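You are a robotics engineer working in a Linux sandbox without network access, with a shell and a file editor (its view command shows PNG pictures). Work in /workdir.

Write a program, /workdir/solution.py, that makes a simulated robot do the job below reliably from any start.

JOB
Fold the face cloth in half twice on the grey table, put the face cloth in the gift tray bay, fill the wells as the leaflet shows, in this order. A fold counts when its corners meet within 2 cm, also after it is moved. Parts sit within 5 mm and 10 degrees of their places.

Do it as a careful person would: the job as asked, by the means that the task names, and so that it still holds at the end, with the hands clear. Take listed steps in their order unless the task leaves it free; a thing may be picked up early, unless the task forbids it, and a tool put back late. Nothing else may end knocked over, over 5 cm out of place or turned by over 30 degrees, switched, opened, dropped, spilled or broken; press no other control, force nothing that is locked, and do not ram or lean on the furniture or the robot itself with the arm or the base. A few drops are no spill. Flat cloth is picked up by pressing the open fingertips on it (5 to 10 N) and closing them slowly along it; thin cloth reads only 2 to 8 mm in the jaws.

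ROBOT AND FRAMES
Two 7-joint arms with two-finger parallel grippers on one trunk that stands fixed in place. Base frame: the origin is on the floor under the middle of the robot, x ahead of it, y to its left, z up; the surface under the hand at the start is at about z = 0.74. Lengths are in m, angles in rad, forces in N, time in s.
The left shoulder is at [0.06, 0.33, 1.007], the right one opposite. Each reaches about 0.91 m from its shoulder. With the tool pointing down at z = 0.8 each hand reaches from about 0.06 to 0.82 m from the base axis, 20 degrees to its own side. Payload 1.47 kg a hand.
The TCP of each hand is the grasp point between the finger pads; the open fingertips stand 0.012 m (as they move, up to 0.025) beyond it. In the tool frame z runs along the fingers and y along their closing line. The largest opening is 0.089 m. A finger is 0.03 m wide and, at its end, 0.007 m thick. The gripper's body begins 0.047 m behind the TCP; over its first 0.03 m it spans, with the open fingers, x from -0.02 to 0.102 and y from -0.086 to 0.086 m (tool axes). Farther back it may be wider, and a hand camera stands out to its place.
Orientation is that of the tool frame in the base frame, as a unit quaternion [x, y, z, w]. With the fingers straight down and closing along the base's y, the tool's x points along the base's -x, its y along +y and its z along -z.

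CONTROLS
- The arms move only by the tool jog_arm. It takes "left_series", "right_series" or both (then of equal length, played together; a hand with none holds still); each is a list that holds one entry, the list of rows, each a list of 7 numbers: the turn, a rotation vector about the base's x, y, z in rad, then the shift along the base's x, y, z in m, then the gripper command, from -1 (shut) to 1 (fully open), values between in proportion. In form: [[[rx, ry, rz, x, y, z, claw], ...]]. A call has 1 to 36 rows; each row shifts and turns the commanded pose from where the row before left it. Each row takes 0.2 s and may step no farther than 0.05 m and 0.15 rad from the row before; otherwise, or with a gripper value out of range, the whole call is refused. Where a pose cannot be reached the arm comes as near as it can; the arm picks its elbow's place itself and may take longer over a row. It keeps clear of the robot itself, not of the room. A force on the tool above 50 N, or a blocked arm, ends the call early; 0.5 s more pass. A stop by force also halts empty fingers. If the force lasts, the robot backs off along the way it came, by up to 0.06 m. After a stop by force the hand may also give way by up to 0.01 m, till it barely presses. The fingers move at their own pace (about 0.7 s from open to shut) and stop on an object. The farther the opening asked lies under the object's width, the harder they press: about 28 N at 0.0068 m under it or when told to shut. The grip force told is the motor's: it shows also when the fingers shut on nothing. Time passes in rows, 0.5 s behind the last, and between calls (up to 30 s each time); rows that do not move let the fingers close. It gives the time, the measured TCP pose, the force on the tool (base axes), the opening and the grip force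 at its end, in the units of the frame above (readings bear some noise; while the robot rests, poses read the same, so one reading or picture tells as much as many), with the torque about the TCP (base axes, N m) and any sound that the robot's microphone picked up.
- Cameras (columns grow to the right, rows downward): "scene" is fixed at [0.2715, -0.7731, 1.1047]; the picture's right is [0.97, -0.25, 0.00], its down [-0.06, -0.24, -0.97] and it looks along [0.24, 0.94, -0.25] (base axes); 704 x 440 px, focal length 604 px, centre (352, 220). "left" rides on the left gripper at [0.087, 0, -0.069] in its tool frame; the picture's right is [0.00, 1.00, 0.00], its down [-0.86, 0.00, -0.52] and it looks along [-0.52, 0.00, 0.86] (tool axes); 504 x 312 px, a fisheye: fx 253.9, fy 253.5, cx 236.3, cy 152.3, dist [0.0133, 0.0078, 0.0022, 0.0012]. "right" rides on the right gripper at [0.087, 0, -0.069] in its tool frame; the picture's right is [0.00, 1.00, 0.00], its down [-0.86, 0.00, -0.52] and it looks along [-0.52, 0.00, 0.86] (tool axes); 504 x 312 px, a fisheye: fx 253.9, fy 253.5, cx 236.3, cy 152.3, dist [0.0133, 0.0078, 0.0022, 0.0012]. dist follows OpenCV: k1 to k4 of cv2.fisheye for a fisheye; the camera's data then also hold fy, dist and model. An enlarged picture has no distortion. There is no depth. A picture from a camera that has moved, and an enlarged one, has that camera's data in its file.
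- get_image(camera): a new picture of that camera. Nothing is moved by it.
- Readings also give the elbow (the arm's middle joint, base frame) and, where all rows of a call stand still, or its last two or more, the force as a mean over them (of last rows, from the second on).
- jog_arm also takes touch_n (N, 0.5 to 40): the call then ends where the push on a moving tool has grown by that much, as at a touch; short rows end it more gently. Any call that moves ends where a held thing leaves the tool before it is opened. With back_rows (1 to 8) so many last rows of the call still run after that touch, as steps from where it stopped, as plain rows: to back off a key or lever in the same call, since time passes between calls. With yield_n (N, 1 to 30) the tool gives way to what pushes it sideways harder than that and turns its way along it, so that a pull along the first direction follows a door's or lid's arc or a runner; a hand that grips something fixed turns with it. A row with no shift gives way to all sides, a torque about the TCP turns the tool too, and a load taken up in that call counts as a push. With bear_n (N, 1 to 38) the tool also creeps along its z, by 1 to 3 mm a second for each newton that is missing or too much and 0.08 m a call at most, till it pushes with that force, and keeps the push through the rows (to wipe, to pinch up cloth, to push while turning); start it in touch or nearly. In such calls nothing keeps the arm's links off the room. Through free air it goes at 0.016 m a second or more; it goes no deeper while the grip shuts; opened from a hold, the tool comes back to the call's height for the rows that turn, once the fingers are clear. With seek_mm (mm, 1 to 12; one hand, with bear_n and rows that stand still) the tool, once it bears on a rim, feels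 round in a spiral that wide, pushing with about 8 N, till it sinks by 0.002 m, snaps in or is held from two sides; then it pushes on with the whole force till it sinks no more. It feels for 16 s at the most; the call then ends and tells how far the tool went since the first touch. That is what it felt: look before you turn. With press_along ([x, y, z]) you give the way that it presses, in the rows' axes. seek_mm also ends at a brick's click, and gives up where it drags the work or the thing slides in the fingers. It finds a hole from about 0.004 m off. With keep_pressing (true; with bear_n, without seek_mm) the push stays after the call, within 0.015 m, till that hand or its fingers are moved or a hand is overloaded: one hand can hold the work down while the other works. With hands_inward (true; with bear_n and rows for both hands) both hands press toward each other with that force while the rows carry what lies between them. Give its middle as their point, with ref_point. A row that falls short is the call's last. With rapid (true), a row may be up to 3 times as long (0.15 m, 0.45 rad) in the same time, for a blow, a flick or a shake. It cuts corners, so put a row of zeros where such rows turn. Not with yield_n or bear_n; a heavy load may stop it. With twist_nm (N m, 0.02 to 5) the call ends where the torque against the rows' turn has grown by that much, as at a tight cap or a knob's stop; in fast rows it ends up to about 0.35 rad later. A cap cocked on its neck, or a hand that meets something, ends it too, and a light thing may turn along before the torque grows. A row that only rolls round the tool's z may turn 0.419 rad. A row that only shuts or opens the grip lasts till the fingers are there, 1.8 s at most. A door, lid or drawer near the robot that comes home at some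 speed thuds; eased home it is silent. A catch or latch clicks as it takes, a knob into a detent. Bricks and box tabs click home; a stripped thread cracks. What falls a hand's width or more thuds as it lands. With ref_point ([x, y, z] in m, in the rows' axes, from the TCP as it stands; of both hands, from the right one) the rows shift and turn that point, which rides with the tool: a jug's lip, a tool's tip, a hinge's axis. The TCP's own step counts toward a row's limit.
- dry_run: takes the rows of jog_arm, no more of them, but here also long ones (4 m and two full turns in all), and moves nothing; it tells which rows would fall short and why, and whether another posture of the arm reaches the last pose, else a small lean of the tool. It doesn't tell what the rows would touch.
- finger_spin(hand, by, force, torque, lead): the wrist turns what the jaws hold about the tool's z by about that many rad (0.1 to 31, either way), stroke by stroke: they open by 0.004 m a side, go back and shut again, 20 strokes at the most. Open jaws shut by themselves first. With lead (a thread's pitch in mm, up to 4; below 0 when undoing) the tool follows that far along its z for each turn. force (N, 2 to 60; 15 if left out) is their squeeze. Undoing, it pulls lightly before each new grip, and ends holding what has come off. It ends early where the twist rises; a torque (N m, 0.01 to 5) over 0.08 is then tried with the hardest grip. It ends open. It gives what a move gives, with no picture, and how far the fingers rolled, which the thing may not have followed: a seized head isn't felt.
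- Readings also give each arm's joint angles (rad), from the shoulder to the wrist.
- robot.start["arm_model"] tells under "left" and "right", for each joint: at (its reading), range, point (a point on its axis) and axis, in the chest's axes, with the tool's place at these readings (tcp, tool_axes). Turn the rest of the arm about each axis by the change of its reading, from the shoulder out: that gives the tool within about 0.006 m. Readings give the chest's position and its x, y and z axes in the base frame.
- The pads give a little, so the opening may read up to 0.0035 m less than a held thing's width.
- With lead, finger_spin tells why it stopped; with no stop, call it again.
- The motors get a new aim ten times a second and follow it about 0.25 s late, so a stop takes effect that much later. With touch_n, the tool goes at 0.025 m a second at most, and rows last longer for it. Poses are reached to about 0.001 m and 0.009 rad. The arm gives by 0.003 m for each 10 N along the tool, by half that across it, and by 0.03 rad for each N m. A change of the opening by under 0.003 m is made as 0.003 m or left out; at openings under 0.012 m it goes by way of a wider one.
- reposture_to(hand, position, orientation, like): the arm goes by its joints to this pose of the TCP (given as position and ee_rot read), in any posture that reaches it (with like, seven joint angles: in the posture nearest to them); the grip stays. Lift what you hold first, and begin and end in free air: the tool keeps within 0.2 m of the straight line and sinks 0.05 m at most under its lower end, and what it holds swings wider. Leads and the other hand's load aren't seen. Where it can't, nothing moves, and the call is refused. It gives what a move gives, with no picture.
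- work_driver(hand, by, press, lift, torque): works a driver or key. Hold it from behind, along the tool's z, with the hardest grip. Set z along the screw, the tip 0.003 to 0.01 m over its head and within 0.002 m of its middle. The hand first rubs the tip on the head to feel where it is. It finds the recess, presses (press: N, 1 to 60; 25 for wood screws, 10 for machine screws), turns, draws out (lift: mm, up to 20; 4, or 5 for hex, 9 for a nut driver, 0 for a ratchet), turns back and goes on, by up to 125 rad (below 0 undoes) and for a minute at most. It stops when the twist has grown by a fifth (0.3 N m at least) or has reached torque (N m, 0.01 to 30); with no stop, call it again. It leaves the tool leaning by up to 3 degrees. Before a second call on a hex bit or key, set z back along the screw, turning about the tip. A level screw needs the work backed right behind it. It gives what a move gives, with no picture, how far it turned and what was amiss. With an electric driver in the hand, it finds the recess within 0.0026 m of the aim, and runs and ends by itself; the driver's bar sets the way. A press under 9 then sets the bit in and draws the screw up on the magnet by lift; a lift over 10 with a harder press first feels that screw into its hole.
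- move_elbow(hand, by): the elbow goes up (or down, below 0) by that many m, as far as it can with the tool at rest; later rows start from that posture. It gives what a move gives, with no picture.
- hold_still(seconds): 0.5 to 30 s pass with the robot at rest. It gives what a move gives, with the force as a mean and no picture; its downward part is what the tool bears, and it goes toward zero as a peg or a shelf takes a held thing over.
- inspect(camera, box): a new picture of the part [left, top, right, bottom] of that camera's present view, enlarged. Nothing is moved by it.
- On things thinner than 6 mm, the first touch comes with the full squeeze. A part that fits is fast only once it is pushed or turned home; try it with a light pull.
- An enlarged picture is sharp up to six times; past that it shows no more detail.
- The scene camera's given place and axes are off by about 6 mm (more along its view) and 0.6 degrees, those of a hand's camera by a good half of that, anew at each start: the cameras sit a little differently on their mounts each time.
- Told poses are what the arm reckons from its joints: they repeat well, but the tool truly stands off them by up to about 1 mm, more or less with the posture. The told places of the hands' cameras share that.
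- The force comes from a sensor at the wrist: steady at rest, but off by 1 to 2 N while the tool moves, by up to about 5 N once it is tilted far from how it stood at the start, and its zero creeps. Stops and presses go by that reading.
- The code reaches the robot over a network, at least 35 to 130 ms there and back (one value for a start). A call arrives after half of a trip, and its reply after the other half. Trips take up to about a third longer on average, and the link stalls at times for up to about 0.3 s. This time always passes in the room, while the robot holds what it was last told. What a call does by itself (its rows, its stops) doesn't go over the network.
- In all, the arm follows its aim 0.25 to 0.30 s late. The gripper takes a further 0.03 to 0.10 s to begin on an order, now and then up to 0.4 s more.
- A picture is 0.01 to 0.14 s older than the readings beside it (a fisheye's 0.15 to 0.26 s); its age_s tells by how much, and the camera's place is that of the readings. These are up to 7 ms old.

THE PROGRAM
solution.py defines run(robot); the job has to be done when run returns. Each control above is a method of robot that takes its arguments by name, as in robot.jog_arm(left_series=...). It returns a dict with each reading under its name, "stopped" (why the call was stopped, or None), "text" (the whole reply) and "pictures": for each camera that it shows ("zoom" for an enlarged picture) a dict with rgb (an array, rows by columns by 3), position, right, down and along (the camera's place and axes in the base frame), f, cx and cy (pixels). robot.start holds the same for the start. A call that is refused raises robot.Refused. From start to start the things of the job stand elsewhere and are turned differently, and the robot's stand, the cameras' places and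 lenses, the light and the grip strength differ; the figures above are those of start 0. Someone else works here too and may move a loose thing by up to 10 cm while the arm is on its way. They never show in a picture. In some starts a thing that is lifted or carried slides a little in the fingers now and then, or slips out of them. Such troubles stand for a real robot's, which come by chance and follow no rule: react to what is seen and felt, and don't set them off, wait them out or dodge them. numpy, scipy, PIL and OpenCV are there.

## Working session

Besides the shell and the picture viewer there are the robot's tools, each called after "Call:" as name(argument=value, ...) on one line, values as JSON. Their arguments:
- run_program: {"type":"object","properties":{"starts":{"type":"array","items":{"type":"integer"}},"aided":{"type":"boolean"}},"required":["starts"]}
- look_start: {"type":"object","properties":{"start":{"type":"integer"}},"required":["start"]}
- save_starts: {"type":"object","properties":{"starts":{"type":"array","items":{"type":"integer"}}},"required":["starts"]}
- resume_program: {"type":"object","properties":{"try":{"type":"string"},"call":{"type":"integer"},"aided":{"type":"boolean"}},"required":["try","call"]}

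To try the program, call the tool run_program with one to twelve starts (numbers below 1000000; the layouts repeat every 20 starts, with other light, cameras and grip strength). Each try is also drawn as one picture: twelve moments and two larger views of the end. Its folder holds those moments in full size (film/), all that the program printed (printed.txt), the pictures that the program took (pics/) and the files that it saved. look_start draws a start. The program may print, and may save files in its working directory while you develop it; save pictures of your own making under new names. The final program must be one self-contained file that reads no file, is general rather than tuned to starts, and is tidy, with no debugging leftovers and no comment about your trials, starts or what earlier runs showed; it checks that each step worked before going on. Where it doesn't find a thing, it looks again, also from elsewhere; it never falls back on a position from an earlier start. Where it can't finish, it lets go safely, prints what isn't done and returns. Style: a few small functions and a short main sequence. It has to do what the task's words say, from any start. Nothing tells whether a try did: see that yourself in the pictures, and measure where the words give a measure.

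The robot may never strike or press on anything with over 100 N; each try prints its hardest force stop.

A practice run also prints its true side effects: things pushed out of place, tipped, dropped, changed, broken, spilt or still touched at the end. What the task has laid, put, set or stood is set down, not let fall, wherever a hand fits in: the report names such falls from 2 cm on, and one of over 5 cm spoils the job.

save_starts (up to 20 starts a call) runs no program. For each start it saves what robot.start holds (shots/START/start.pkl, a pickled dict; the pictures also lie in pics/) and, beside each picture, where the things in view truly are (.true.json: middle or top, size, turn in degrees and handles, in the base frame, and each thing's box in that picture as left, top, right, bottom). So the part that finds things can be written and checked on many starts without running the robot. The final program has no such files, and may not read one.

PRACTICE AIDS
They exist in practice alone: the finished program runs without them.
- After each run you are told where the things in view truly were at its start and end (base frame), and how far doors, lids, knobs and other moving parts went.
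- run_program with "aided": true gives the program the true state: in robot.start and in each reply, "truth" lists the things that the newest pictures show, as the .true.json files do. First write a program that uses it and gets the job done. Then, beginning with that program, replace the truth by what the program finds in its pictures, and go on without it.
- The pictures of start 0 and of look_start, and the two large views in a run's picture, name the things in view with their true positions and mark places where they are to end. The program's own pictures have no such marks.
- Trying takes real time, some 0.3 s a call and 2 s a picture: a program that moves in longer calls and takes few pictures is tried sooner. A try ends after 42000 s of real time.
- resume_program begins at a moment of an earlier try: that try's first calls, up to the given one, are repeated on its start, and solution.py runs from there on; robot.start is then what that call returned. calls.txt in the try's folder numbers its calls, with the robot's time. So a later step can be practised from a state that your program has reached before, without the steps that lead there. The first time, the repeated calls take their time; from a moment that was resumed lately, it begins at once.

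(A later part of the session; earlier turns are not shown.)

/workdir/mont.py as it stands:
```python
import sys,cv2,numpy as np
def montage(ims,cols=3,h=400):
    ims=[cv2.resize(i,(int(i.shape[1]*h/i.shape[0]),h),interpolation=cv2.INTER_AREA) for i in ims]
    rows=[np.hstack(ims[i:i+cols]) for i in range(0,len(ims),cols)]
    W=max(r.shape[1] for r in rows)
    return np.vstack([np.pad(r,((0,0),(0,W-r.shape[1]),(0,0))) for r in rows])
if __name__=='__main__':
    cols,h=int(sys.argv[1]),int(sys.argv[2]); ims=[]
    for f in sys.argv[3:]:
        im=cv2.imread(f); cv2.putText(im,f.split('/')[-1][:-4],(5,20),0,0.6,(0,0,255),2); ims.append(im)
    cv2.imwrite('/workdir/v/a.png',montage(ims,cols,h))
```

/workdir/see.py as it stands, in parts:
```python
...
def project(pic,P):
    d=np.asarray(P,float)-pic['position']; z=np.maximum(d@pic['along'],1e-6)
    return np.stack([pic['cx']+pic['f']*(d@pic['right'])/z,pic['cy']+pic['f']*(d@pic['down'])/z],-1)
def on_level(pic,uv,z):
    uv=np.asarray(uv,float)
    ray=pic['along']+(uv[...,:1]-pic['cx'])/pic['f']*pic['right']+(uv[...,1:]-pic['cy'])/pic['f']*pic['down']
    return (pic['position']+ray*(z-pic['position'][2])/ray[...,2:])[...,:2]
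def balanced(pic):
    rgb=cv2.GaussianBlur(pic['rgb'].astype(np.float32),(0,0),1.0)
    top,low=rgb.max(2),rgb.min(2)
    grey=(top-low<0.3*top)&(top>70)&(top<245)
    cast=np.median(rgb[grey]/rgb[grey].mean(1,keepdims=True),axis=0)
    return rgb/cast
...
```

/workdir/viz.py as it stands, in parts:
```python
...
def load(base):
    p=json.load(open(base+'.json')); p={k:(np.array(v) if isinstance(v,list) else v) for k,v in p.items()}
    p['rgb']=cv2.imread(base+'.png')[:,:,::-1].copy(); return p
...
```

Call:
run_program(starts=[2,3,4,5,8,10,11,13,14,17,19], aided=true)

```text
start 2: the program ran to its end; ended at 21 s after 21 calls; force stops 0; side effects: none; picture: runs/013_start2/film.png
truly, at the start (base frame, m): face cloth middle [0.61, 0.284, 0.76], its own corners [[0.626, 0.357, 0.743], [0.554, 0.294, 0.743], [0.586, 0.143, 0.743], [0.712, 0.344, 0.744]], 36% lying open; grey table top [0.759, 0.261, 0.74], turned -90.0 degrees; gift tray bay top [0.676, 0.041, 0.744], turned -90.0 degrees; yellow guest soap middle [0.409, 0.197, 0.752], turned 153.0 degrees; orange guest soap middle [0.458, 0.011, 0.752], turned 97.0 degrees; red guest soap middle [0.521, 0.134, 0.752], turned 71.0 degrees; purple guest soap middle [0.533, -0.155, 0.752], turned 90.0 degrees; blue guest soap middle [0.467, -0.161, 0.752], turned 133.0 degrees; green guest soap middle [0.528, -0.061, 0.752], turned -51.0 degrees; bath oil vial middle [0.436, 0.096, 0.774], turned -52.0 degrees; bath oil vial middle [0.423, -0.103, 0.774], turned 77.0 degrees; lip balm stick middle [0.435, -0.046, 0.772], turned 33.0 degrees; lip balm stick middle [0.508, -0.003, 0.772], turned -85.0 degrees; lip balm stick middle [0.47, -0.1, 0.772], turned 134.0 degrees; gift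 tray middle [0.676, -0.037, 0.752], turned -90.0 degrees; yellow soap strip middle [0.649, -0.286, 0.747], turned -1.0 degrees
truly, at the end (base frame, m): face cloth middle [0.61, 0.284, 0.76], its own corners [[0.626, 0.357, 0.743], [0.554, 0.294, 0.743], [0.586, 0.143, 0.743], [0.712, 0.344, 0.744]], 36% lying open; grey table top [0.759, 0.261, 0.74], turned -90.0 degrees; gift tray bay top [0.676, 0.041, 0.744], turned -90.0 degrees; yellow guest soap middle [0.409, 0.197, 0.752], turned 153.0 degrees; orange guest soap middle [0.458, 0.011, 0.752], turned 97.0 degrees; red guest soap middle [0.521, 0.134, 0.752], turned 71.0 degrees; purple guest soap middle [0.533, -0.155, 0.752], turned 90.0 degrees; blue guest soap middle [0.467, -0.161, 0.752], turned 133.0 degrees; green guest soap middle [0.528, -0.061, 0.752], turned -51.0 degrees; bath oil vial middle [0.436, 0.096, 0.774], turned -52.0 degrees; bath oil vial middle [0.423, -0.103, 0.774], turned 77.0 degrees; lip balm stick middle [0.435, -0.046, 0.772], turned 33.0 degrees; lip balm stick middle [0.508, -0.003, 0.772], turned -85.0 degrees; lip balm stick middle [0.47, -0.1, 0.772], turned 134.0 degrees

start 3: the program ran to its end; ended at 23 s after 21 calls; force stops 0; side effects: none; picture: runs/013_start3/film.png
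truly, at the start (base frame, m): face cloth middle [0.61, 0.384, 0.76], its own corners [[0.626, 0.457, 0.743], [0.554, 0.394, 0.743], [0.586, 0.242, 0.743], [0.712, 0.444, 0.744]], 36% lying open; grey table top [0.759, 0.361, 0.74], turned -90.0 degrees; gift tray bay top [0.676, 0.14, 0.744], turned -90.0 degrees; yellow guest soap middle [0.463, 0.241, 0.752], turned -67.0 degrees; orange guest soap middle [0.444, -0.084, 0.752], turned -134.0 degrees; red guest soap middle [0.509, 0.167, 0.752], turned 169.0 degrees; purple guest soap middle [0.524, 0.06, 0.752], turned 170.0 degrees; blue guest soap middle [0.428, 0.052, 0.752], turned -47.0 degrees; green guest soap middle [0.528, 0.244, 0.752], turned -91.0 degrees; bath oil vial middle [0.411, 0.139, 0.774], turned 178.0 degrees; bath oil vial middle [0.436, -0.019, 0.774], turned 98.0 degrees; lip balm stick middle [0.4, 0.233, 0.772], turned -170.0 degrees; lip balm stick middle [0.442, 0.181, 0.772], turned -96.0 degrees; lip balm stick middle [0.479, -0.018, 0.772], turned 16.0 degrees; yellow soap strip middle [0.649, -0.186, 0.747], turned -1.0 degrees; purple soap strip middle [0.649, -0.23, 0.747], turned 0.0 degrees
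truly, at the end (base frame, m): face cloth middle [0.61, 0.384, 0.76], its own corners [[0.626, 0.457, 0.743], [0.554, 0.394, 0.743], [0.586, 0.242, 0.743], [0.712, 0.444, 0.744]], 36% lying open; grey table top [0.759, 0.361, 0.74], turned -90.0 degrees; gift tray bay top [0.676, 0.14, 0.744], turned -90.0 degrees; yellow guest soap middle [0.463, 0.241, 0.752], turned -67.0 degrees; orange guest soap middle [0.444, -0.084, 0.752], turned -134.0 degrees; red guest soap middle [0.509, 0.167, 0.752], turned 169.0 degrees; purple guest soap middle [0.524, 0.06, 0.752], turned 170.0 degrees; blue guest soap middle [0.428, 0.052, 0.752], turned -47.0 degrees; green guest soap middle [0.528, 0.244, 0.752], turned -91.0 degrees; bath oil vial middle [0.411, 0.139, 0.774], turned 178.0 degrees; bath oil vial middle [0.436, -0.019, 0.774], turned 98.0 degrees; lip balm stick middle [0.4, 0.233, 0.772], turned -170.0 degrees; lip balm stick middle [0.442, 0.181, 0.772], turned -96.0 degrees; lip balm stick middle [0.479, -0.018, 0.772], turned 16.0 degrees

start 4: the program ran to its end; ended at 22 s after 21 calls; force stops 0; side effects: none; picture: runs/013_start4/film.png
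truly, at the start (base frame, m): face cloth middle [0.51, 0.184, 0.76], its own corners [[0.526, 0.257, 0.743], [0.454, 0.194, 0.743], [0.486, 0.043, 0.743], [0.612, 0.244, 0.744]], 36% lying open; grey table top [0.659, 0.161, 0.74], turned -90.0 degrees; gift tray bay top [0.576, -0.059, 0.744], turned -90.0 degrees; yellow guest soap middle [0.304, 0.12, 0.752], turned 173.0 degrees; orange guest soap middle [0.34, -0.091, 0.752], turned 80.0 degrees; red guest soap middle [0.394, -0.003, 0.752], turned 126.0 degrees; purple guest soap middle [0.425, -0.269, 0.752], turned 109.0 degrees; blue guest soap middle [0.35, -0.251, 0.752], turned -59.0 degrees; green guest soap middle [0.406, -0.13, 0.752], turned -99.0 degrees; bath oil vial middle [0.4, -0.071, 0.774], turned -99.0 degrees; bath oil vial middle [0.326, -0.311, 0.774], turned 28.0 degrees; lip balm stick middle [0.397, -0.183, 0.772], turned 25.0 degrees; lip balm stick middle [0.355, -0.148, 0.772], turned -122.0 degrees; lip balm stick middle [0.45, -0.201, 0.772], turned -94.0 degrees; gift tray middle [0.576, -0.137, 0.752], turned -90.0 degrees; yellow soap strip middle [0.549, -0.386, 0.747], turned -1.0 degrees
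truly, at the end (base frame, m): face cloth middle [0.51, 0.184, 0.76], its own corners [[0.526, 0.257, 0.743], [0.454, 0.194, 0.743], [0.486, 0.043, 0.743], [0.612, 0.244, 0.744]], 36% lying open; grey table top [0.659, 0.161, 0.74], turned -90.0 degrees; gift tray bay top [0.576, -0.059, 0.744], turned -90.0 degrees; yellow guest soap middle [0.304, 0.12, 0.752], turned 173.0 degrees; orange guest soap middle [0.34, -0.091, 0.752], turned 80.0 degrees; red guest soap middle [0.394, -0.003, 0.752], turned 126.0 degrees; purple guest soap middle [0.425, -0.269, 0.752], turned 109.0 degrees; blue guest soap middle [0.35, -0.251, 0.752], turned -59.0 degrees; green guest soap middle [0.406, -0.13, 0.752], turned -99.0 degrees; bath oil vial middle [0.4, -0.071, 0.774], turned -99.0 degrees; bath oil vial middle [0.326, -0.311, 0.774], turned 28.0 degrees; lip balm stick middle [0.397, -0.183, 0.772], turned 25.0 degrees; lip balm stick middle [0.355, -0.148, 0.772], turned -122.0 degrees; lip balm stick middle [0.45, -0.201, 0.772], turned -94.0 degrees

start 5: the program ran to its end; ended at 22 s after 21 calls; force stops 0; side effects: none; picture: runs/013_start5/film.png
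truly, at the start (base frame, m): face cloth middle [0.66, 0.334, 0.76], its own corners [[0.676, 0.407, 0.743], [0.604, 0.344, 0.743], [0.636, 0.193, 0.743], [0.762, 0.394, 0.744]], 36% lying open; grey table top [0.809, 0.311, 0.74], turned -90.0 degrees; gift tray bay top [0.726, 0.091, 0.744], turned -90.0 degrees; yellow guest soap middle [0.448, 0.199, 0.752], turned -61.0 degrees; orange guest soap middle [0.483, 0.058, 0.752], turned 109.0 degrees; red guest soap middle [0.527, 0.186, 0.752], turned 51.0 degrees; purple guest soap middle [0.5, -0.133, 0.752], turned 105.0 degrees; blue guest soap middle [0.58, 0.029, 0.752], turned -26.0 degrees; green guest soap middle [0.569, -0.047, 0.752], turned -19.0 degrees; bath oil vial middle [0.53, 0.118, 0.774], turned -94.0 degrees; bath oil vial middle [0.505, -0.079, 0.774], turned -17.0 degrees; lip balm stick middle [0.487, 0.116, 0.772], turned -113.0 degrees; lip balm stick middle [0.557, -0.124, 0.772], turned 95.0 degrees; lip balm stick middle [0.505, -0.008, 0.772], turned 20.0 degrees; yellow soap strip middle [0.699, -0.236, 0.747], turned -1.0 degrees; gift tray middle [0.726, 0.013, 0.752], turned -90.0 degrees
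truly, at the end (base frame, m): face cloth middle [0.66, 0.334, 0.76], its own corners [[0.676, 0.407, 0.743], [0.604, 0.344, 0.743], [0.636, 0.193, 0.743], [0.762, 0.394, 0.744]], 36% lying open; grey table top [0.809, 0.311, 0.74], turned -90.0 degrees; gift tray bay top [0.726, 0.091, 0.744], turned -90.0 degrees; yellow guest soap middle [0.448, 0.199, 0.752], turned -61.0 degrees; orange guest soap middle [0.483, 0.058, 0.752], turned 109.0 degrees; red guest soap middle [0.527, 0.186, 0.752], turned 51.0 degrees; purple guest soap middle [0.5, -0.133, 0.752], turned 105.0 degrees; blue guest soap middle [0.58, 0.029, 0.752], turned -26.0 degrees; green guest soap middle [0.569, -0.047, 0.752], turned -19.0 degrees; bath oil vial middle [0.53, 0.118, 0.774], turned -94.0 degrees; bath oil vial middle [0.505, -0.079, 0.774], turned -17.0 degrees; lip balm stick middle [0.487, 0.116, 0.772], turned -113.0 degrees; lip balm stick middle [0.557, -0.124, 0.772], turned 95.0 degrees; lip balm stick middle [0.505, -0.008, 0.772], turned 20.0 degrees

start 8: the program ran to its end; ended at 20 s after 21 calls; force stops 0; side effects: none; picture: runs/013_start8/film.png
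truly, at the start (base frame, m): face cloth middle [0.61, 0.234, 0.76], its own corners [[0.626, 0.307, 0.743], [0.554, 0.244, 0.743], [0.586, 0.093, 0.743], [0.712, 0.294, 0.744]], 36% lying open; grey table top [0.759, 0.211, 0.74], turned -90.0 degrees; gift tray bay top [0.676, -0.009, 0.744], turned -90.0 degrees; yellow guest soap middle [0.492, 0.019, 0.752], turned 163.0 degrees; orange guest soap middle [0.412, -0.001, 0.752], turned 79.0 degrees; red guest soap middle [0.521, 0.103, 0.752], turned 167.0 degrees; purple guest soap middle [0.441, -0.249, 0.752], turned -121.0 degrees; blue guest soap middle [0.433, -0.171, 0.752], turned -123.0 degrees; green guest soap middle [0.484, -0.107, 0.752], turned 81.0 degrees; bath oil vial middle [0.405, 0.172, 0.774], turned -11.0 degrees; bath oil vial middle [0.512, -0.037, 0.774], turned -44.0 degrees; lip balm stick middle [0.521, -0.229, 0.772], turned -156.0 degrees; lip balm stick middle [0.533, -0.104, 0.772], turned 28.0 degrees; lip balm stick middle [0.427, -0.096, 0.772], turned 53.0 degrees; yellow soap strip middle [0.649, -0.336, 0.747], turned -1.0 degrees; gift tray middle [0.676, -0.087, 0.752], turned -90.0 degrees
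truly, at the end (base frame, m): face cloth middle [0.61, 0.234, 0.76], its own corners [[0.626, 0.307, 0.743], [0.554, 0.244, 0.743], [0.586, 0.093, 0.743], [0.712, 0.294, 0.744]], 36% lying open; grey table top [0.759, 0.211, 0.74], turned -90.0 degrees; gift tray bay top [0.676, -0.009, 0.744], turned -90.0 degrees; yellow guest soap middle [0.492, 0.019, 0.752], turned 163.0 degrees; orange guest soap middle [0.412, -0.001, 0.752], turned 79.0 degrees; red guest soap middle [0.521, 0.103, 0.752], turned 167.0 degrees; purple guest soap middle [0.441, -0.249, 0.752], turned -121.0 degrees; blue guest soap middle [0.433, -0.171, 0.752], turned -123.0 degrees; green guest soap middle [0.484, -0.107, 0.752], turned 81.0 degrees; bath oil vial middle [0.405, 0.172, 0.774], turned -11.0 degrees; bath oil vial middle [0.512, -0.037, 0.774], turned -44.0 degrees; lip balm stick middle [0.521, -0.229, 0.772], turned -156.0 degrees; lip balm stick middle [0.533, -0.104, 0.772], turned 28.0 degrees; lip balm stick middle [0.427, -0.096, 0.772], turned 53.0 degrees

start 10: the program ran to its end; ended at 21 s after 21 calls; force stops 0; side effects: none; picture: runs/013_start10/film.png
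truly, at the start (base frame, m): face cloth middle [0.51, 0.234, 0.76], its own corners [[0.526, 0.307, 0.743], [0.454, 0.244, 0.743], [0.486, 0.093, 0.743], [0.612, 0.294, 0.744]], 36% lying open; grey table top [0.659, 0.211, 0.74], turned -90.0 degrees; gift tray bay top [0.576, -0.009, 0.744], turned -90.0 degrees; yellow guest soap middle [0.422, 0.025, 0.752], turned 76.0 degrees; orange guest soap middle [0.343, 0.006, 0.752], turned -145.0 degrees; red guest soap middle [0.357, 0.084, 0.752], turned 97.0 degrees; purple guest soap middle [0.422, -0.217, 0.752], turned -167.0 degrees; blue guest soap middle [0.359, -0.186, 0.752], turned 91.0 degrees; green guest soap middle [0.365, -0.107, 0.752], turned 85.0 degrees; bath oil vial middle [0.442, 0.105, 0.774], turned 73.0 degrees; bath oil vial middle [0.405, -0.052, 0.774], turned -52.0 degrees; lip balm stick middle [0.307, 0.151, 0.772], turned 24.0 degrees; lip balm stick middle [0.305, -0.262, 0.772], turned 177.0 degrees; lip balm stick middle [0.303, -0.137, 0.772], turned -89.0 degrees; yellow soap strip middle [0.549, -0.336, 0.747], turned -1.0 degrees; gift tray middle [0.576, -0.087, 0.752], turned -90.0 degrees
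truly, at the end (base frame, m): face cloth middle [0.51, 0.234, 0.76], its own corners [[0.526, 0.307, 0.743], [0.454, 0.244, 0.743], [0.486, 0.093, 0.743], [0.612, 0.294, 0.744]], 36% lying open; grey table top [0.659, 0.211, 0.74], turned -90.0 degrees; gift tray bay top [0.576, -0.009, 0.744], turned -90.0 degrees; yellow guest soap middle [0.422, 0.025, 0.752], turned 76.0 degrees; orange guest soap middle [0.343, 0.006, 0.752], turned -145.0 degrees; red guest soap middle [0.357, 0.084, 0.752], turned 97.0 degrees; purple guest soap middle [0.422, -0.217, 0.752], turned -167.0 degrees; blue guest soap middle [0.359, -0.186, 0.752], turned 91.0 degrees; green guest soap middle [0.365, -0.107, 0.752], turned 85.0 degrees; bath oil vial middle [0.442, 0.105, 0.774], turned 73.0 degrees; bath oil vial middle [0.405, -0.052, 0.774], turned -52.0 degrees; lip balm stick middle [0.307, 0.151, 0.772], turned 24.0 degrees; lip balm stick middle [0.305, -0.262, 0.772], turned 177.0 degrees; lip balm stick middle [0.303, -0.137, 0.772], turned -89.0 degrees

start 11: the program ran to its end; ended at 23 s after 21 calls; force stops 0; side effects: none; picture: runs/013_start11/film.png
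truly, at the start (base frame, m): face cloth middle [0.56, 0.234, 0.76], its own corners [[0.576, 0.307, 0.743], [0.504, 0.244, 0.743], [0.536, 0.093, 0.743], [0.662, 0.294, 0.744]], 36% lying open; grey table top [0.709, 0.211, 0.74], turned -90.0 degrees; gift tray bay top [0.626, -0.009, 0.744], turned -90.0 degrees; yellow guest soap middle [0.476, -0.032, 0.752], turned 1.0 degrees; orange guest soap middle [0.385, 0.022, 0.752], turned 155.0 degrees; red guest soap middle [0.362, 0.19, 0.752], turned -159.0 degrees; purple guest soap middle [0.472, 0.07, 0.752], turned 50.0 degrees; blue guest soap middle [0.411, -0.241, 0.752], turned -146.0 degrees; green guest soap middle [0.41, -0.069, 0.752], turned -4.0 degrees; bath oil vial middle [0.474, -0.231, 0.774], turned -50.0 degrees; bath oil vial middle [0.38, -0.131, 0.774], turned 3.0 degrees; lip balm stick middle [0.484, -0.185, 0.772], turned 3.0 degrees; lip balm stick middle [0.369, -0.178, 0.772], turned 106.0 degrees; lip balm stick middle [0.411, -0.175, 0.772], turned 35.0 degrees; yellow soap strip middle [0.599, -0.336, 0.747], turned -1.0 degrees; purple soap strip middle [0.599, -0.38, 0.747], turned 0.0 degrees
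truly, at the end (base frame, m): face cloth middle [0.56, 0.234, 0.76], its own corners [[0.576, 0.307, 0.743], [0.504, 0.244, 0.743], [0.536, 0.093, 0.743], [0.662, 0.294, 0.744]], 36% lying open; grey table top [0.709, 0.211, 0.74], turned -90.0 degrees; gift tray bay top [0.626, -0.009, 0.744], turned -90.0 degrees; yellow guest soap middle [0.476, -0.032, 0.752], turned 1.0 degrees; orange guest soap middle [0.385, 0.022, 0.752], turned 155.0 degrees; red guest soap middle [0.362, 0.19, 0.752], turned -159.0 degrees; purple guest soap middle [0.472, 0.07, 0.752], turned 50.0 degrees; blue guest soap middle [0.411, -0.241, 0.752], turned -146.0 degrees; green guest soap middle [0.41, -0.069, 0.752], turned -4.0 degrees; bath oil vial middle [0.474, -0.231, 0.774], turned -50.0 degrees; bath oil vial middle [0.38, -0.131, 0.774], turned 3.0 degrees; lip balm stick middle [0.484, -0.185, 0.772], turned 3.0 degrees; lip balm stick middle [0.369, -0.178, 0.772], turned 106.0 degrees; lip balm stick middle [0.411, -0.175, 0.772], turned 35.0 degrees

start 13: the program ran to its end; ended at 21 s after 21 calls; force stops 0; side effects: none; picture: runs/013_start13/film.png
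truly, at the start (base frame, m): face cloth middle [0.56, 0.284, 0.76], its own corners [[0.576, 0.357, 0.743], [0.504, 0.294, 0.743], [0.536, 0.143, 0.743], [0.662, 0.344, 0.744]], 36% lying open; grey table top [0.709, 0.261, 0.74], turned -90.0 degrees; gift tray bay top [0.626, 0.041, 0.744], turned -90.0 degrees; yellow guest soap middle [0.483, 0.075, 0.752], turned 84.0 degrees; orange guest soap middle [0.363, 0.208, 0.752], turned -110.0 degrees; red guest soap middle [0.48, 0.154, 0.752], turned -177.0 degrees; purple guest soap middle [0.471, -0.188, 0.752], turned 85.0 degrees; blue guest soap middle [0.372, -0.054, 0.752], turned 46.0 degrees; green guest soap middle [0.439, -0.129, 0.752], turned -6.0 degrees; bath oil vial middle [0.416, 0.051, 0.774], turned 6.0 degrees; bath oil vial middle [0.491, -0.106, 0.774], turned -74.0 degrees; lip balm stick middle [0.498, -0.02, 0.772], turned -96.0 degrees; lip balm stick middle [0.365, 0.124, 0.772], turned -110.0 degrees; lip balm stick middle [0.383, -0.128, 0.772], turned -68.0 degrees; yellow soap strip middle [0.599, -0.286, 0.747], turned -1.0 degrees; purple soap strip middle [0.599, -0.33, 0.747], turned 0.0 degrees
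truly, at the end (base frame, m): face cloth middle [0.56, 0.284, 0.76], its own corners [[0.576, 0.357, 0.743], [0.504, 0.294, 0.743], [0.536, 0.143, 0.743], [0.662, 0.344, 0.744]], 36% lying open; grey table top [0.709, 0.261, 0.74], turned -90.0 degrees; gift tray bay top [0.626, 0.041, 0.744], turned -90.0 degrees; yellow guest soap middle [0.483, 0.075, 0.752], turned 84.0 degrees; orange guest soap middle [0.363, 0.208, 0.752], turned -110.0 degrees; red guest soap middle [0.48, 0.154, 0.752], turned -177.0 degrees; purple guest soap middle [0.471, -0.188, 0.752], turned 85.0 degrees; blue guest soap middle [0.372, -0.054, 0.752], turned 46.0 degrees; green guest soap middle [0.439, -0.129, 0.752], turned -6.0 degrees; bath oil vial middle [0.416, 0.051, 0.774], turned 6.0 degrees; bath oil vial middle [0.491, -0.106, 0.774], turned -74.0 degrees; lip balm stick middle [0.498, -0.02, 0.772], turned -96.0 degrees; lip balm stick middle [0.365, 0.124, 0.772], turned -110.0 degrees; lip balm stick middle [0.383, -0.128, 0.772], turned -68.0 degrees

start 14: the program ran to its end; ended at 23 s after 21 calls; force stops 0; side effects: none; picture: runs/013_start14/film.png
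truly, at the start (base frame, m): face cloth middle [0.553, 0.189, 0.772], its own corners [[0.578, 0.255, 0.743], [0.504, 0.194, 0.743], [0.539, 0.093, 0.743], [0.658, 0.201, 0.747]], 25% lying open; grey table top [0.709, 0.161, 0.74], turned -90.0 degrees; gift tray bay top [0.626, -0.059, 0.744], turned -90.0 degrees; yellow guest soap middle [0.476, -0.069, 0.752], turned 111.0 degrees; orange guest soap middle [0.39, -0.091, 0.752], turned 90.0 degrees; red guest soap middle [0.445, 0.015, 0.752], turned -143.0 degrees; purple guest soap middle [0.483, -0.287, 0.752], turned 118.0 degrees; blue guest soap middle [0.391, -0.21, 0.752], turned -103.0 degrees; green guest soap middle [0.451, -0.157, 0.752], turned 92.0 degrees; bath oil vial middle [0.366, -0.035, 0.774], turned -174.0 degrees; bath oil vial middle [0.407, -0.265, 0.774], turned -51.0 degrees; lip balm stick middle [0.393, 0.009, 0.772], turned 87.0 degrees; lip balm stick middle [0.466, -0.233, 0.772], turned -18.0 degrees; yellow soap strip middle [0.599, -0.386, 0.747], turned -1.0 degrees; gift tray middle [0.626, -0.137, 0.752], turned -90.0 degrees; purple soap strip middle [0.599, -0.43, 0.747], turned 0.0 degrees
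truly, at the end (base frame, m): face cloth middle [0.553, 0.189, 0.772], its own corners [[0.578, 0.255, 0.743], [0.504, 0.194, 0.743], [0.539, 0.093, 0.743], [0.658, 0.201, 0.747]], 25% lying open; grey table top [0.709, 0.161, 0.74], turned -90.0 degrees; gift tray bay top [0.626, -0.059, 0.744], turned -90.0 degrees; yellow guest soap middle [0.476, -0.069, 0.752], turned 111.0 degrees; orange guest soap middle [0.39, -0.091, 0.752], turned 90.0 degrees; red guest soap middle [0.445, 0.015, 0.752], turned -143.0 degrees; purple guest soap middle [0.483, -0.287, 0.752], turned 118.0 degrees; blue guest soap middle [0.391, -0.21, 0.752], turned -103.0 degrees; green guest soap middle [0.451, -0.157, 0.752], turned 92.0 degrees; bath oil vial middle [0.366, -0.035, 0.774], turned -174.0 degrees; bath oil vial middle [0.407, -0.265, 0.774], turned -51.0 degrees; lip balm stick middle [0.393, 0.009, 0.772], turned 87.0 degrees; lip balm stick middle [0.466, -0.233, 0.772], turned -18.0 degrees

start 17: the program ran to its end; ended at 21 s after 21 calls; force stops 0; side effects: none; picture: runs/013_start17/film.png
truly, at the start (base frame, m): face cloth middle [0.56, 0.284, 0.76], its own corners [[0.576, 0.357, 0.743], [0.504, 0.294, 0.743], [0.536, 0.143, 0.743], [0.662, 0.344, 0.744]], 36% lying open; grey table top [0.709, 0.261, 0.74], turned -90.0 degrees; gift tray bay top [0.626, 0.041, 0.744], turned -90.0 degrees; yellow guest soap middle [0.457, 0.049, 0.752], turned -14.0 degrees; orange guest soap middle [0.399, -0.017, 0.752], turned 73.0 degrees; red guest soap middle [0.456, 0.125, 0.752], turned -89.0 degrees; purple guest soap middle [0.479, -0.157, 0.752], turned 81.0 degrees; blue guest soap middle [0.414, -0.154, 0.752], turned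 -7.0 degrees; green guest soap middle [0.462, -0.073, 0.752], turned 99.0 degrees; bath oil vial middle [0.359, 0.206, 0.774], turned 57.0 degrees; bath oil vial middle [0.461, -0.006, 0.774], turned -83.0 degrees; lip balm stick middle [0.347, 0.019, 0.772], turned -81.0 degrees; lip balm stick middle [0.387, -0.072, 0.772], turned -65.0 degrees; lip balm stick middle [0.401, 0.093, 0.772], turned 159.0 degrees; yellow soap strip middle [0.599, -0.286, 0.747], turned -1.0 degrees; purple soap strip middle [0.599, -0.33, 0.747], turned 0.0 degrees
truly, at the end (base frame, m): face cloth middle [0.56, 0.284, 0.76], its own corners [[0.576, 0.357, 0.743], [0.504, 0.294, 0.743], [0.536, 0.143, 0.743], [0.662, 0.344, 0.744]], 36% lying open; grey table top [0.709, 0.261, 0.74], turned -90.0 degrees; gift tray bay top [0.626, 0.041, 0.744], turned -90.0 degrees; yellow guest soap middle [0.457, 0.049, 0.752], turned -14.0 degrees; orange guest soap middle [0.399, -0.017, 0.752], turned 73.0 degrees; red guest soap middle [0.456, 0.125, 0.752], turned -89.0 degrees; purple guest soap middle [0.479, -0.157, 0.752], turned 81.0 degrees; blue guest soap middle [0.414, -0.154, 0.752], turned -7.0 degrees; green guest soap middle [0.462, -0.073, 0.752], turned 99.0 degrees; bath oil vial middle [0.359, 0.206, 0.774], turned 57.0 degrees; bath oil vial middle [0.461, -0.006, 0.774], turned -83.0 degrees; lip balm stick middle [0.347, 0.019, 0.772], turned -81.0 degrees; lip balm stick middle [0.387, -0.072, 0.772], turned -65.0 degrees; lip balm stick middle [0.401, 0.093, 0.772], turned 159.0 degrees

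start 19: the program ran to its end; ended at 19 s after 21 calls; force stops 0; side effects: none; picture: runs/013_start19/film.png
truly, at the start (base frame, m): face cloth middle [0.56, 0.334, 0.76], its own corners [[0.576, 0.407, 0.743], [0.504, 0.344, 0.743], [0.536, 0.192, 0.743], [0.662, 0.394, 0.744]], 36% lying open; grey table top [0.709, 0.311, 0.74], turned -90.0 degrees; gift tray bay top [0.626, 0.09, 0.744], turned -90.0 degrees; yellow guest soap middle [0.464, 0.094, 0.752], turned 76.0 degrees; orange guest soap middle [0.403, 0.067, 0.752], turned 85.0 degrees; red guest soap middle [0.362, 0.191, 0.752], turned -151.0 degrees; purple guest soap middle [0.487, -0.084, 0.752], turned 104.0 degrees; blue guest soap middle [0.343, -0.005, 0.752], turned 61.0 degrees; green guest soap middle [0.427, -0.013, 0.752], turned 97.0 degrees; bath oil vial middle [0.379, 0.122, 0.774], turned 147.0 degrees; bath oil vial middle [0.364, -0.104, 0.774], turned 82.0 degrees; lip balm stick middle [0.451, 0.15, 0.772], turned -87.0 degrees; lip balm stick middle [0.476, 0.302, 0.772], turned -79.0 degrees; lip balm stick middle [0.458, 0.202, 0.772], turned -67.0 degrees; gift tray middle [0.626, 0.013, 0.752], turned -90.0 degrees; yellow soap strip middle [0.599, -0.236, 0.747], turned -1.0 degrees
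truly, at the end (base frame, m): face cloth middle [0.56, 0.334, 0.76], its own corners [[0.576, 0.407, 0.743], [0.504, 0.344, 0.743], [0.536, 0.192, 0.743], [0.662, 0.394, 0.744]], 36% lying open; grey table top [0.709, 0.311, 0.74], turned -90.0 degrees; gift tray bay top [0.626, 0.09, 0.744], turned -90.0 degrees; yellow guest soap middle [0.464, 0.094, 0.752], turned 76.0 degrees; orange guest soap middle [0.403, 0.067, 0.752], turned 85.0 degrees; red guest soap middle [0.362, 0.191, 0.752], turned -151.0 degrees; purple guest soap middle [0.487, -0.084, 0.752], turned 104.0 degrees; blue guest soap middle [0.343, -0.005, 0.752], turned 61.0 degrees; green guest soap middle [0.427, -0.013, 0.752], turned 97.0 degrees; bath oil vial middle [0.379, 0.122, 0.774], turned 147.0 degrees; bath oil vial middle [0.364, -0.104, 0.774], turned 82.0 degrees; lip balm stick middle [0.451, 0.15, 0.772], turned -87.0 degrees; lip balm stick middle [0.476, 0.302, 0.772], turned -79.0 degrees; lip balm stick middle [0.458, 0.202, 0.772], turned -67.0 degrees
```

```bash
cd /workdir
cat > views.py <<'E'
import sys,pickle,cv2,numpy as np
from mont import montage
ims=[]
for f in sys.argv[3:]:
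    p=pickle.load(open(f,'rb'))[0]; im=np.ascontiguousarray(p['rgb'][:,:,::-1])
    cv2.putText(im,f.split('start')[1].replace('/view_',':')[:-4],(5,20),0,0.7,(0,0,255),2); ims.append(im)
cv2.imwrite('v/a.png',montage(ims,int(sys.argv[1]),int(sys.argv[2])))
E
grep -c 'out of reach' runs/013*/texts.txt | tr '\n' ' '; python3 views.py 4 340 runs/013_start19/view_{r0,r1,r2,r_wells,l0,l1,l2,l_cloth}.pkl runs/013_start14/view_l_cloth.pkl runs/013_start4/view_{r,l}_survey.pkl
```

```text
runs/013_start10/texts.txt:0 runs/013_start11/texts.txt:0 runs/013_start13/texts.txt:0 runs/013_start14/texts.txt:0 runs/013_start17/texts.txt:0 runs/013_start19/texts.txt:0 runs/013_start2/texts.txt:0 runs/013_start3/texts.txt:0 runs/013_start4/texts.txt:0 runs/013_start5/texts.txt:0 runs/013_start8/texts.txt:0 
```

View /workdir/v/a.png

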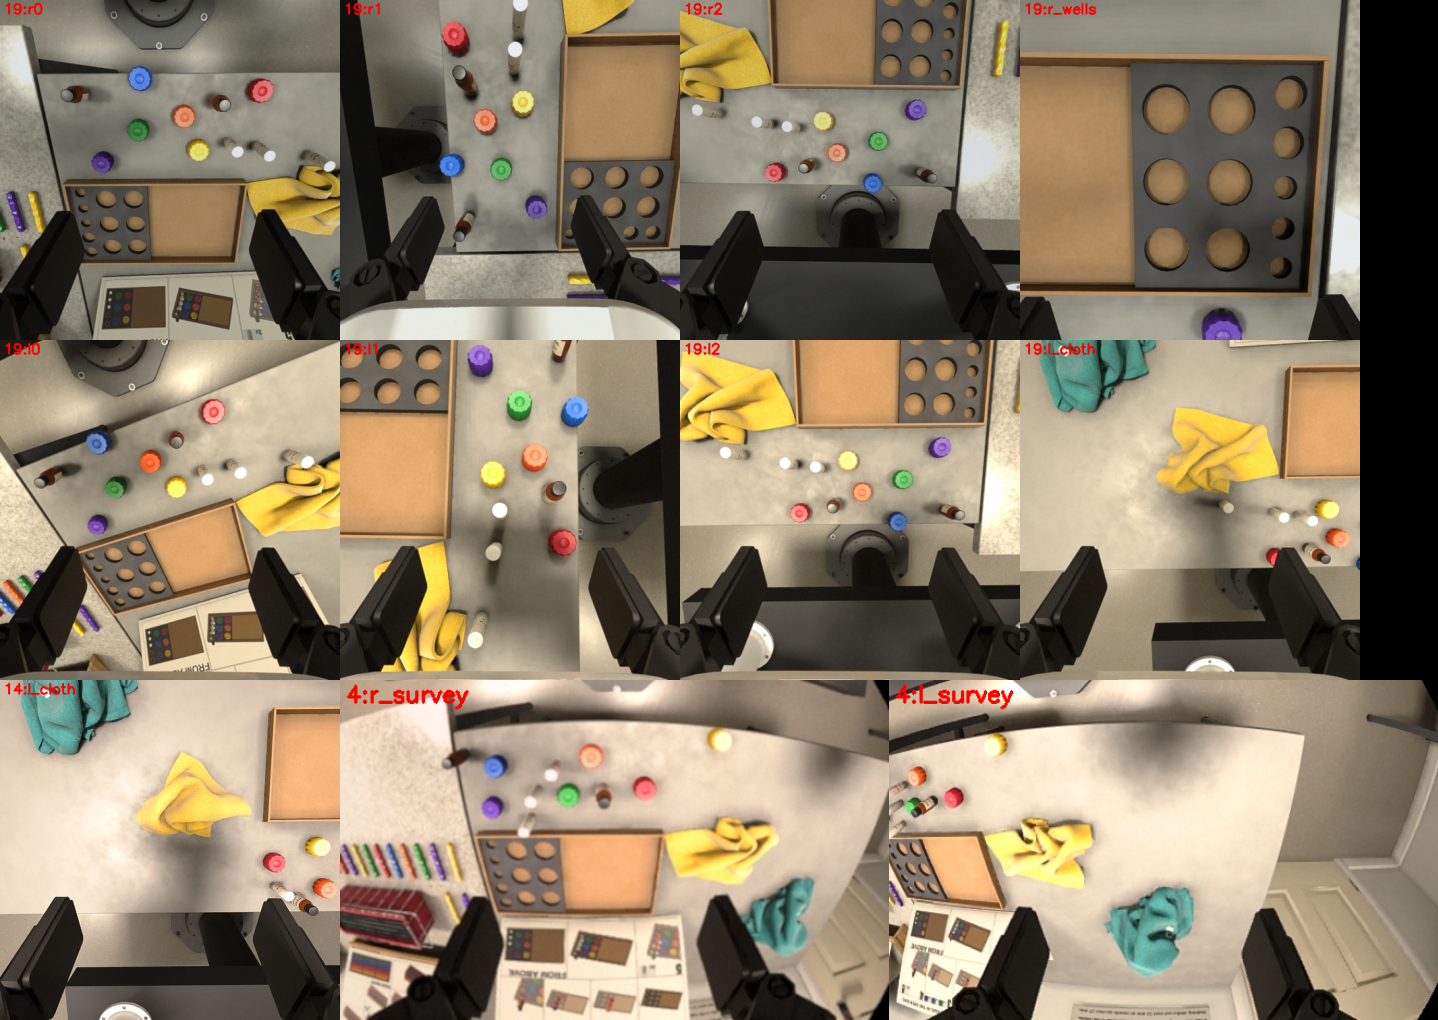

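```bash
cd /workdir; cat > t2.py <<'E'
import pickle,glob,cv2,numpy as np,json
from viz import load,project
from mont import montage
# leaflet "from above" panel, rectified, for all 20 layouts from the saved start pictures
ims=[]
for s in range(20):
    best=None
    for cam in('left','right','scene'):
        f=glob.glob(f'shots/{s}/pics/*{cam}.true.json')[0]; T=json.load(open(f)); T=T if isinstance(T,list) else T.get('things',T)
        for t in T:
            if t['name']=='gift leaflet':
                b=t['box']; a=(b[2]-b[0])*(b[3]-b[1])
                if best is None or a>best[0]: best=(a,f,b)
    if best:
        im=cv2.imread(best[1].replace('.true.json','.png')); b=[int(max(0,x)) for x in best[2]]; im=im[b[1]:b[3],b[0]:b[2]]
        im=cv2.resize(im,(300,240),interpolation=cv2.INTER_CUBIC)
    else: im=np.zeros((240,300,3),np.uint8)
    cv2.putText(im,str(s),(5,20),0,0.7,(0,0,255),2); ims.append(im)
cv2.imwrite('v/b.png',montage(ims,5,240))
E
python3 t2.py; python3 views.py 4 340 runs/013_start{2,3,4,5,8,10,11,13,14,17,19}/view_r_leaflet.pkl
```

```text
(no output)
```

View /workdir/v/a.png

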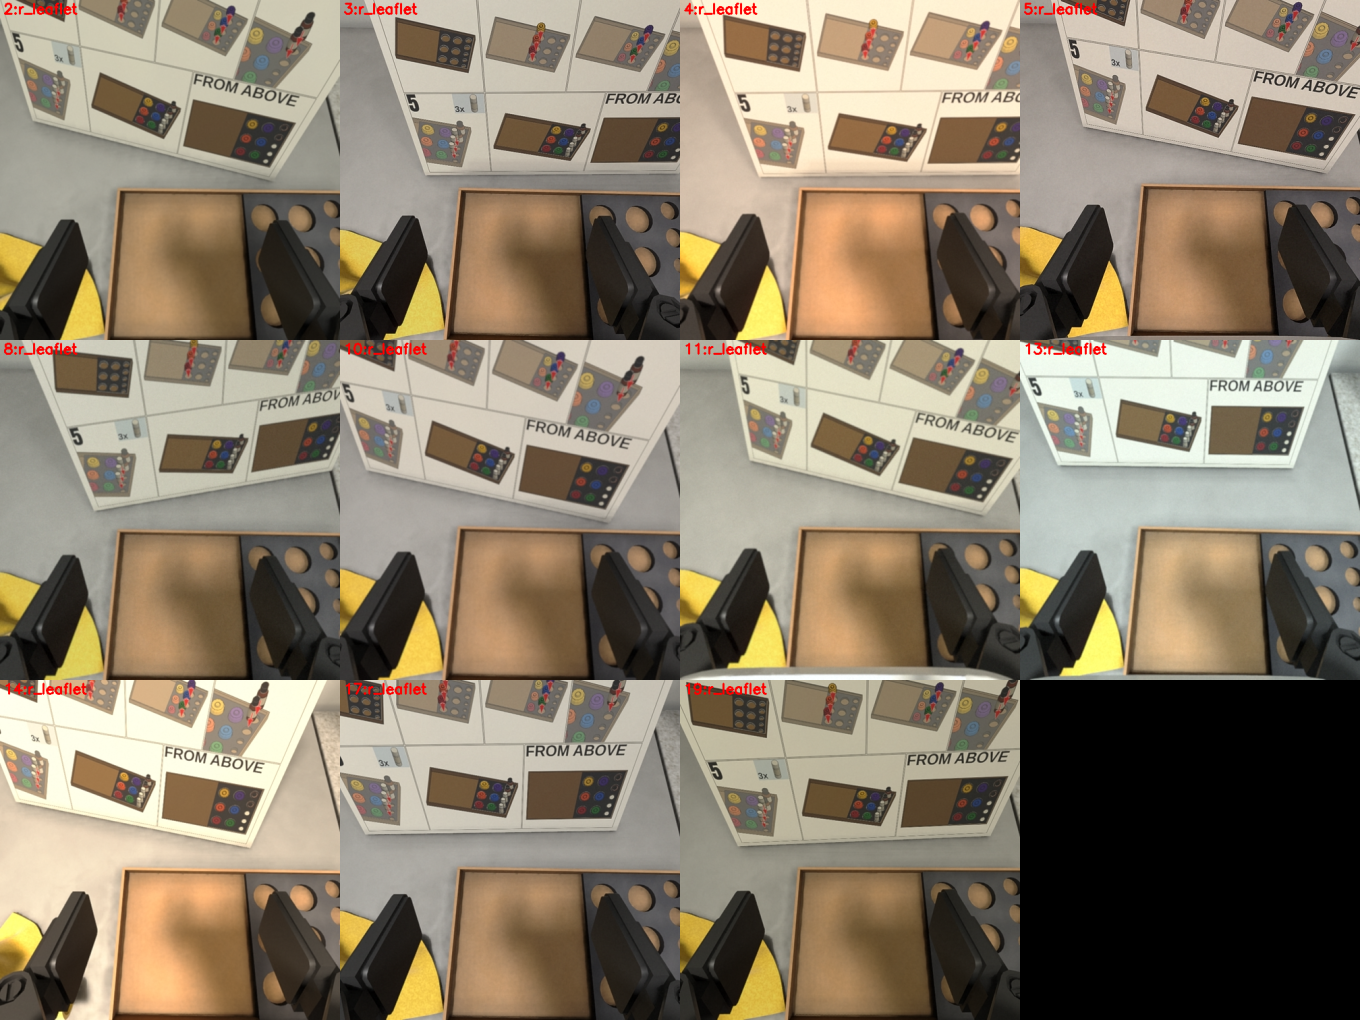

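View /workdir/v/b.png

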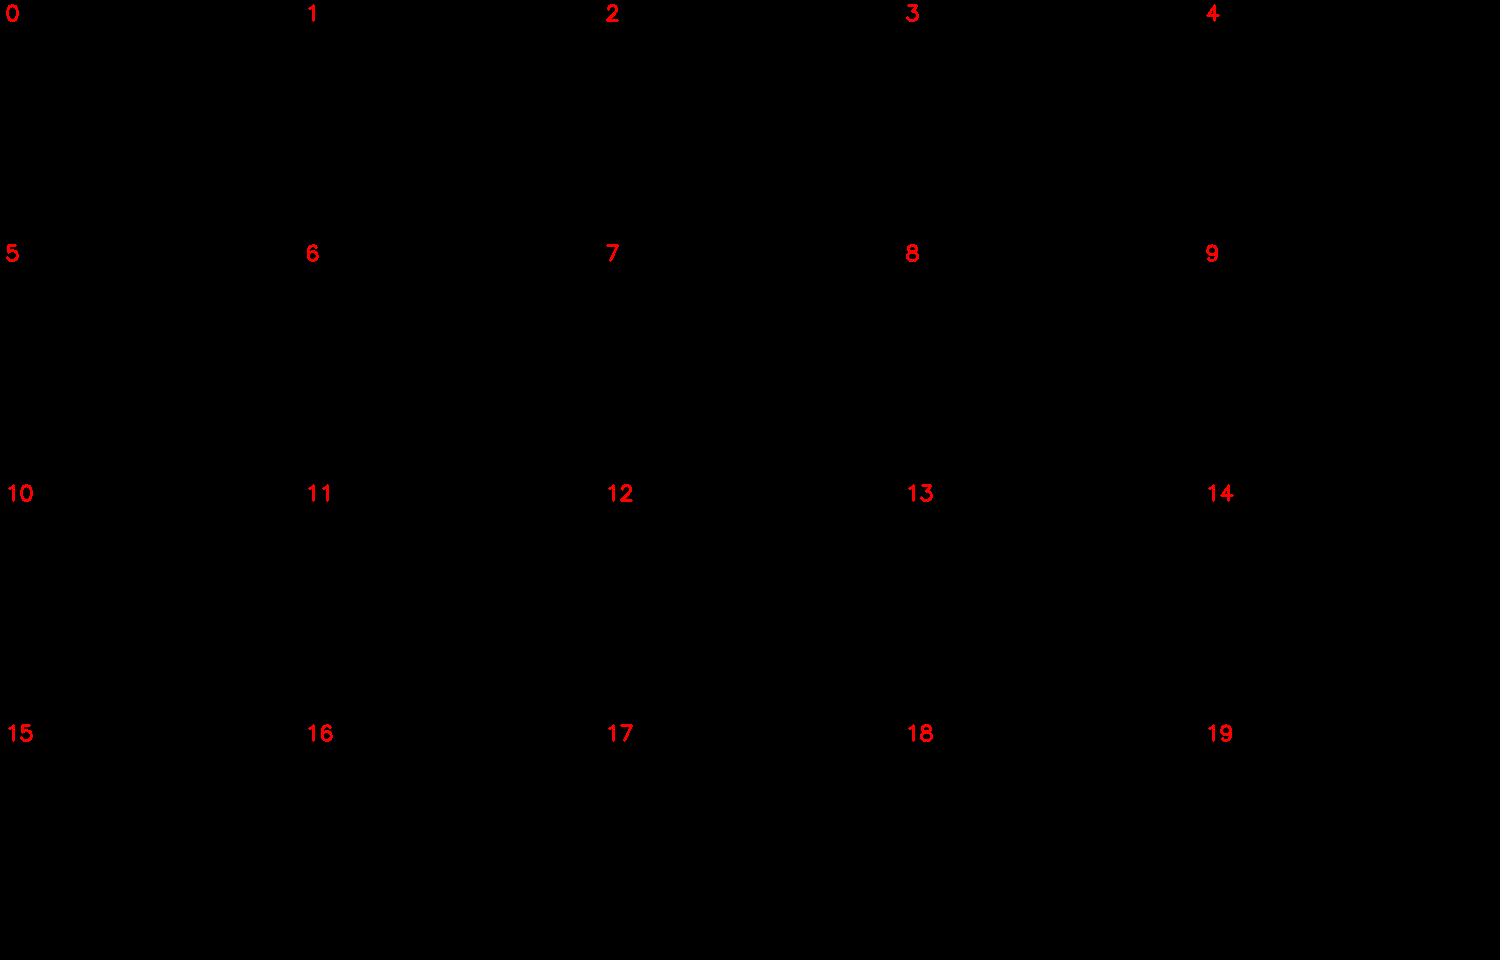

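```bash
cd /workdir; python3 - <<'E'
import json,glob,numpy as np,pickle
for s in range(20):
    D={}
    for f in glob.glob(f'shots/{s}/pics/*.true.json'):
        T=json.load(open(f)); T=T if isinstance(T,list) else T.get('things',T)
        for t in T: D[t['name']]=t
    O=np.array(D['grey table']['top'])
    t=D.get('gift leaflet')
    if s==0: print(t, D['gift tray'],D['red guest soap'])
    if t: print(s,np.round(np.array(t['centre'])-O,3),t['turn'] if 'turn' in t else [t[k] for k in t if 'turn' in k or 'yaw' in k],end='; ')
E
```

```text
None {'name': 'gift tray', 'centre': [0.626, 0.013, 0.752], 'size': [0.35, 0.2, 0.024], 'yaw': -90.0, 'tilt': 0, 'foot_top_z': [0.74, 0.764], 'box': [6, 127, 174, 223]} {'name': 'red guest soap', 'centre': [0.371, 0.165, 0.752], 'size': [0.038, 0.038, 0.025], 'yaw': -144.0, 'tilt': 0, 'foot_top_z': [0.74, 0.765], 'box': [114, 20, 147, 49]}
```

```bash
cd /workdir; cat >> see.py <<'E'
def blobs(pic,mask,z):
    """(pixel middle, place, area, long side, short side) of each patch that is whole in the picture"""
    out=[]
    for c in cv2.findContours(mask,cv2.RETR_CCOMP,cv2.CHAIN_APPROX_NONE)[0]:
        c=c[:,0]
        if len(c)<12 or c.min()<2 or (c.max(0)>np.array(mask.shape[::-1])-3).any() or cv2.contourArea(c,True)>0: continue
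        p=on_level(pic,c,z).astype(np.float32)*1000; m=cv2.moments(p)
        if m['m00']<20: continue
        at=np.array([m['m10'],m['m01']])/m['m00']/1000
        short,long=4e-3*np.sqrt(np.linalg.eigvalsh([[m['mu20'],m['mu11']],[m['mu11'],m['mu02']]])/m['m00'])
        out.append(dict(at=at,uv=project(pic,[*at,z]),area=m['m00']*1e-6,long=long,short=short,fill=m['m00']*1e-6/(np.pi/4*long*short)))
    return out
def tan_discs(pic,z=0.752):
    rgb=balanced(pic); R,G,B=np.moveaxis(rgb,2,0)
    warm=np.maximum(R-B,0)
    tan=(warm>0.15*(R+10))&(G-B<0.66*warm)&(G-B>0.3*warm)&(warm>0.5*cv2.dilate(warm,np.ones((7,7))))
    mask=cv2.morphologyEx(tan.astype(np.uint8),cv2.MORPH_OPEN,np.ones((3,3)))
    return [b for b in blobs(pic,mask,z) if 0.012<b['long']<0.048 and b['short']>0.45*b['long'] and b['fill']>0.96]
E
cat > t3.py <<'E'
import pickle,glob
from see import *
from scipy.optimize import least_squares
from scipy.spatial.transform import Rotation as Rot
allp=[]
for d in sorted(glob.glob('runs/013*')):
    p,T,_=pickle.load(open(d+'/view_r_wells.pkl','rb')); T={t['name']:t for t in T}
    O=np.array(T['gift tray']['centre'][:2])
    B=tan_discs(p); B.sort(key=lambda b:(-round((b['at'][1]-O[1]+0.04)/0.055),b['at'][0]))
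    print(d[9:],len(B),[len(tan_discs(pickle.load(open(d+f'/view_{v}.pkl','rb'))[0])) for v in 'r0 r1 r2 l0 l1 l2'.split()],np.round((np.mean([b['at'] for b in B],0)-O)*1000,1))
    if len(B)==11: allp.append([[*(b['at']-O),b['long'],b['short']] for b in B])
A=np.array(allp)*1000; print(np.round(A.mean(0),1)); print(np.round((A-A.mean(1,keepdims=True)).std(0).max(0),2))
E
python3 t3.py
```

```text
start10 11 [11, 8, 8, 11, 5, 7] [-1.00e-01 -1.05e+02]
start11 11 [12, 8, 8, 12, 4, 7] [  -0.7 -103.6]
start13 11 [13, 7, 9, 12, 4, 8] [  -0.4 -101.6]
start14 11 [11, 9, 8, 14, 5, 9] [ 1.000e-01 -1.103e+02]
start17 11 [11, 9, 8, 10, 4, 8] [   1.4 -103.6]
start19 11 [12, 8, 8, 12, 5, 9] [  -0.7 -102.4]
start2 11 [11, 8, 8, 12, 4, 8] [  -1.4 -107.2]
start3 11 [11, 7, 8, 11, 4, 7] [  -4.2 -102.4]
start4 10 [12, 8, 9, 10, 4, 9] [   5.  -103.6]
start5 10 [11, 11, 8, 10, 4, 8] [   8.7 -104.5]
start8 11 [11, 7, 9, 11, 5, 8] [  -2.5 -107.3]
[[-5.900e+01 -4.390e+01  3.810e+01  3.660e+01]
 [ 1.000e-01 -4.390e+01  3.820e+01  3.790e+01]
 [ 5.910e+01 -4.380e+01  3.810e+01  3.700e+01]
 [-5.910e+01 -9.760e+01  3.740e+01  3.670e+01]
 [ 0.000e+00 -9.780e+01  3.820e+01  3.760e+01]
 [ 5.910e+01 -9.790e+01  3.820e+01  3.660e+01]
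 [-7.470e+01 -1.447e+02  1.670e+01  1.300e+01]
 [-3.850e+01 -1.448e+02  1.820e+01  1.270e+01]
 [-3.900e+00 -1.463e+02  1.830e+01  1.650e+01]
 [ 3.350e+01 -1.462e+02  2.530e+01  2.310e+01]
 [ 7.300e+01 -1.462e+02  2.520e+01  2.260e+01]]
[0.91 0.77 0.53 1.26]
```

```bash
cd /workdir; cat > t4.py <<'E'
import pickle,cv2,numpy as np
from mont import montage
ims=[]
for s,v,box in[(4,'r_wells',(150,70,490,450)),(5,'r_wells',(150,70,490,450)),(14,'r2',(0,110,440,320)),(4,'r2',(0,110,440,320))]:
    p=pickle.load(open(f'runs/013_start{s}/view_{v}.pkl','rb'))[0]; im=p['rgb'][box[1]:box[3],box[0]:box[2],::-1]
    ims.append(cv2.resize(im,None,fx=700/im.shape[1],fy=700/im.shape[1],interpolation=cv2.INTER_CUBIC))
cv2.imwrite('v/a.png',np.vstack([np.hstack(ims[:2])[:600],np.hstack(ims[2:])]))
E
python3 t4.py
```

```text
(no output)
```

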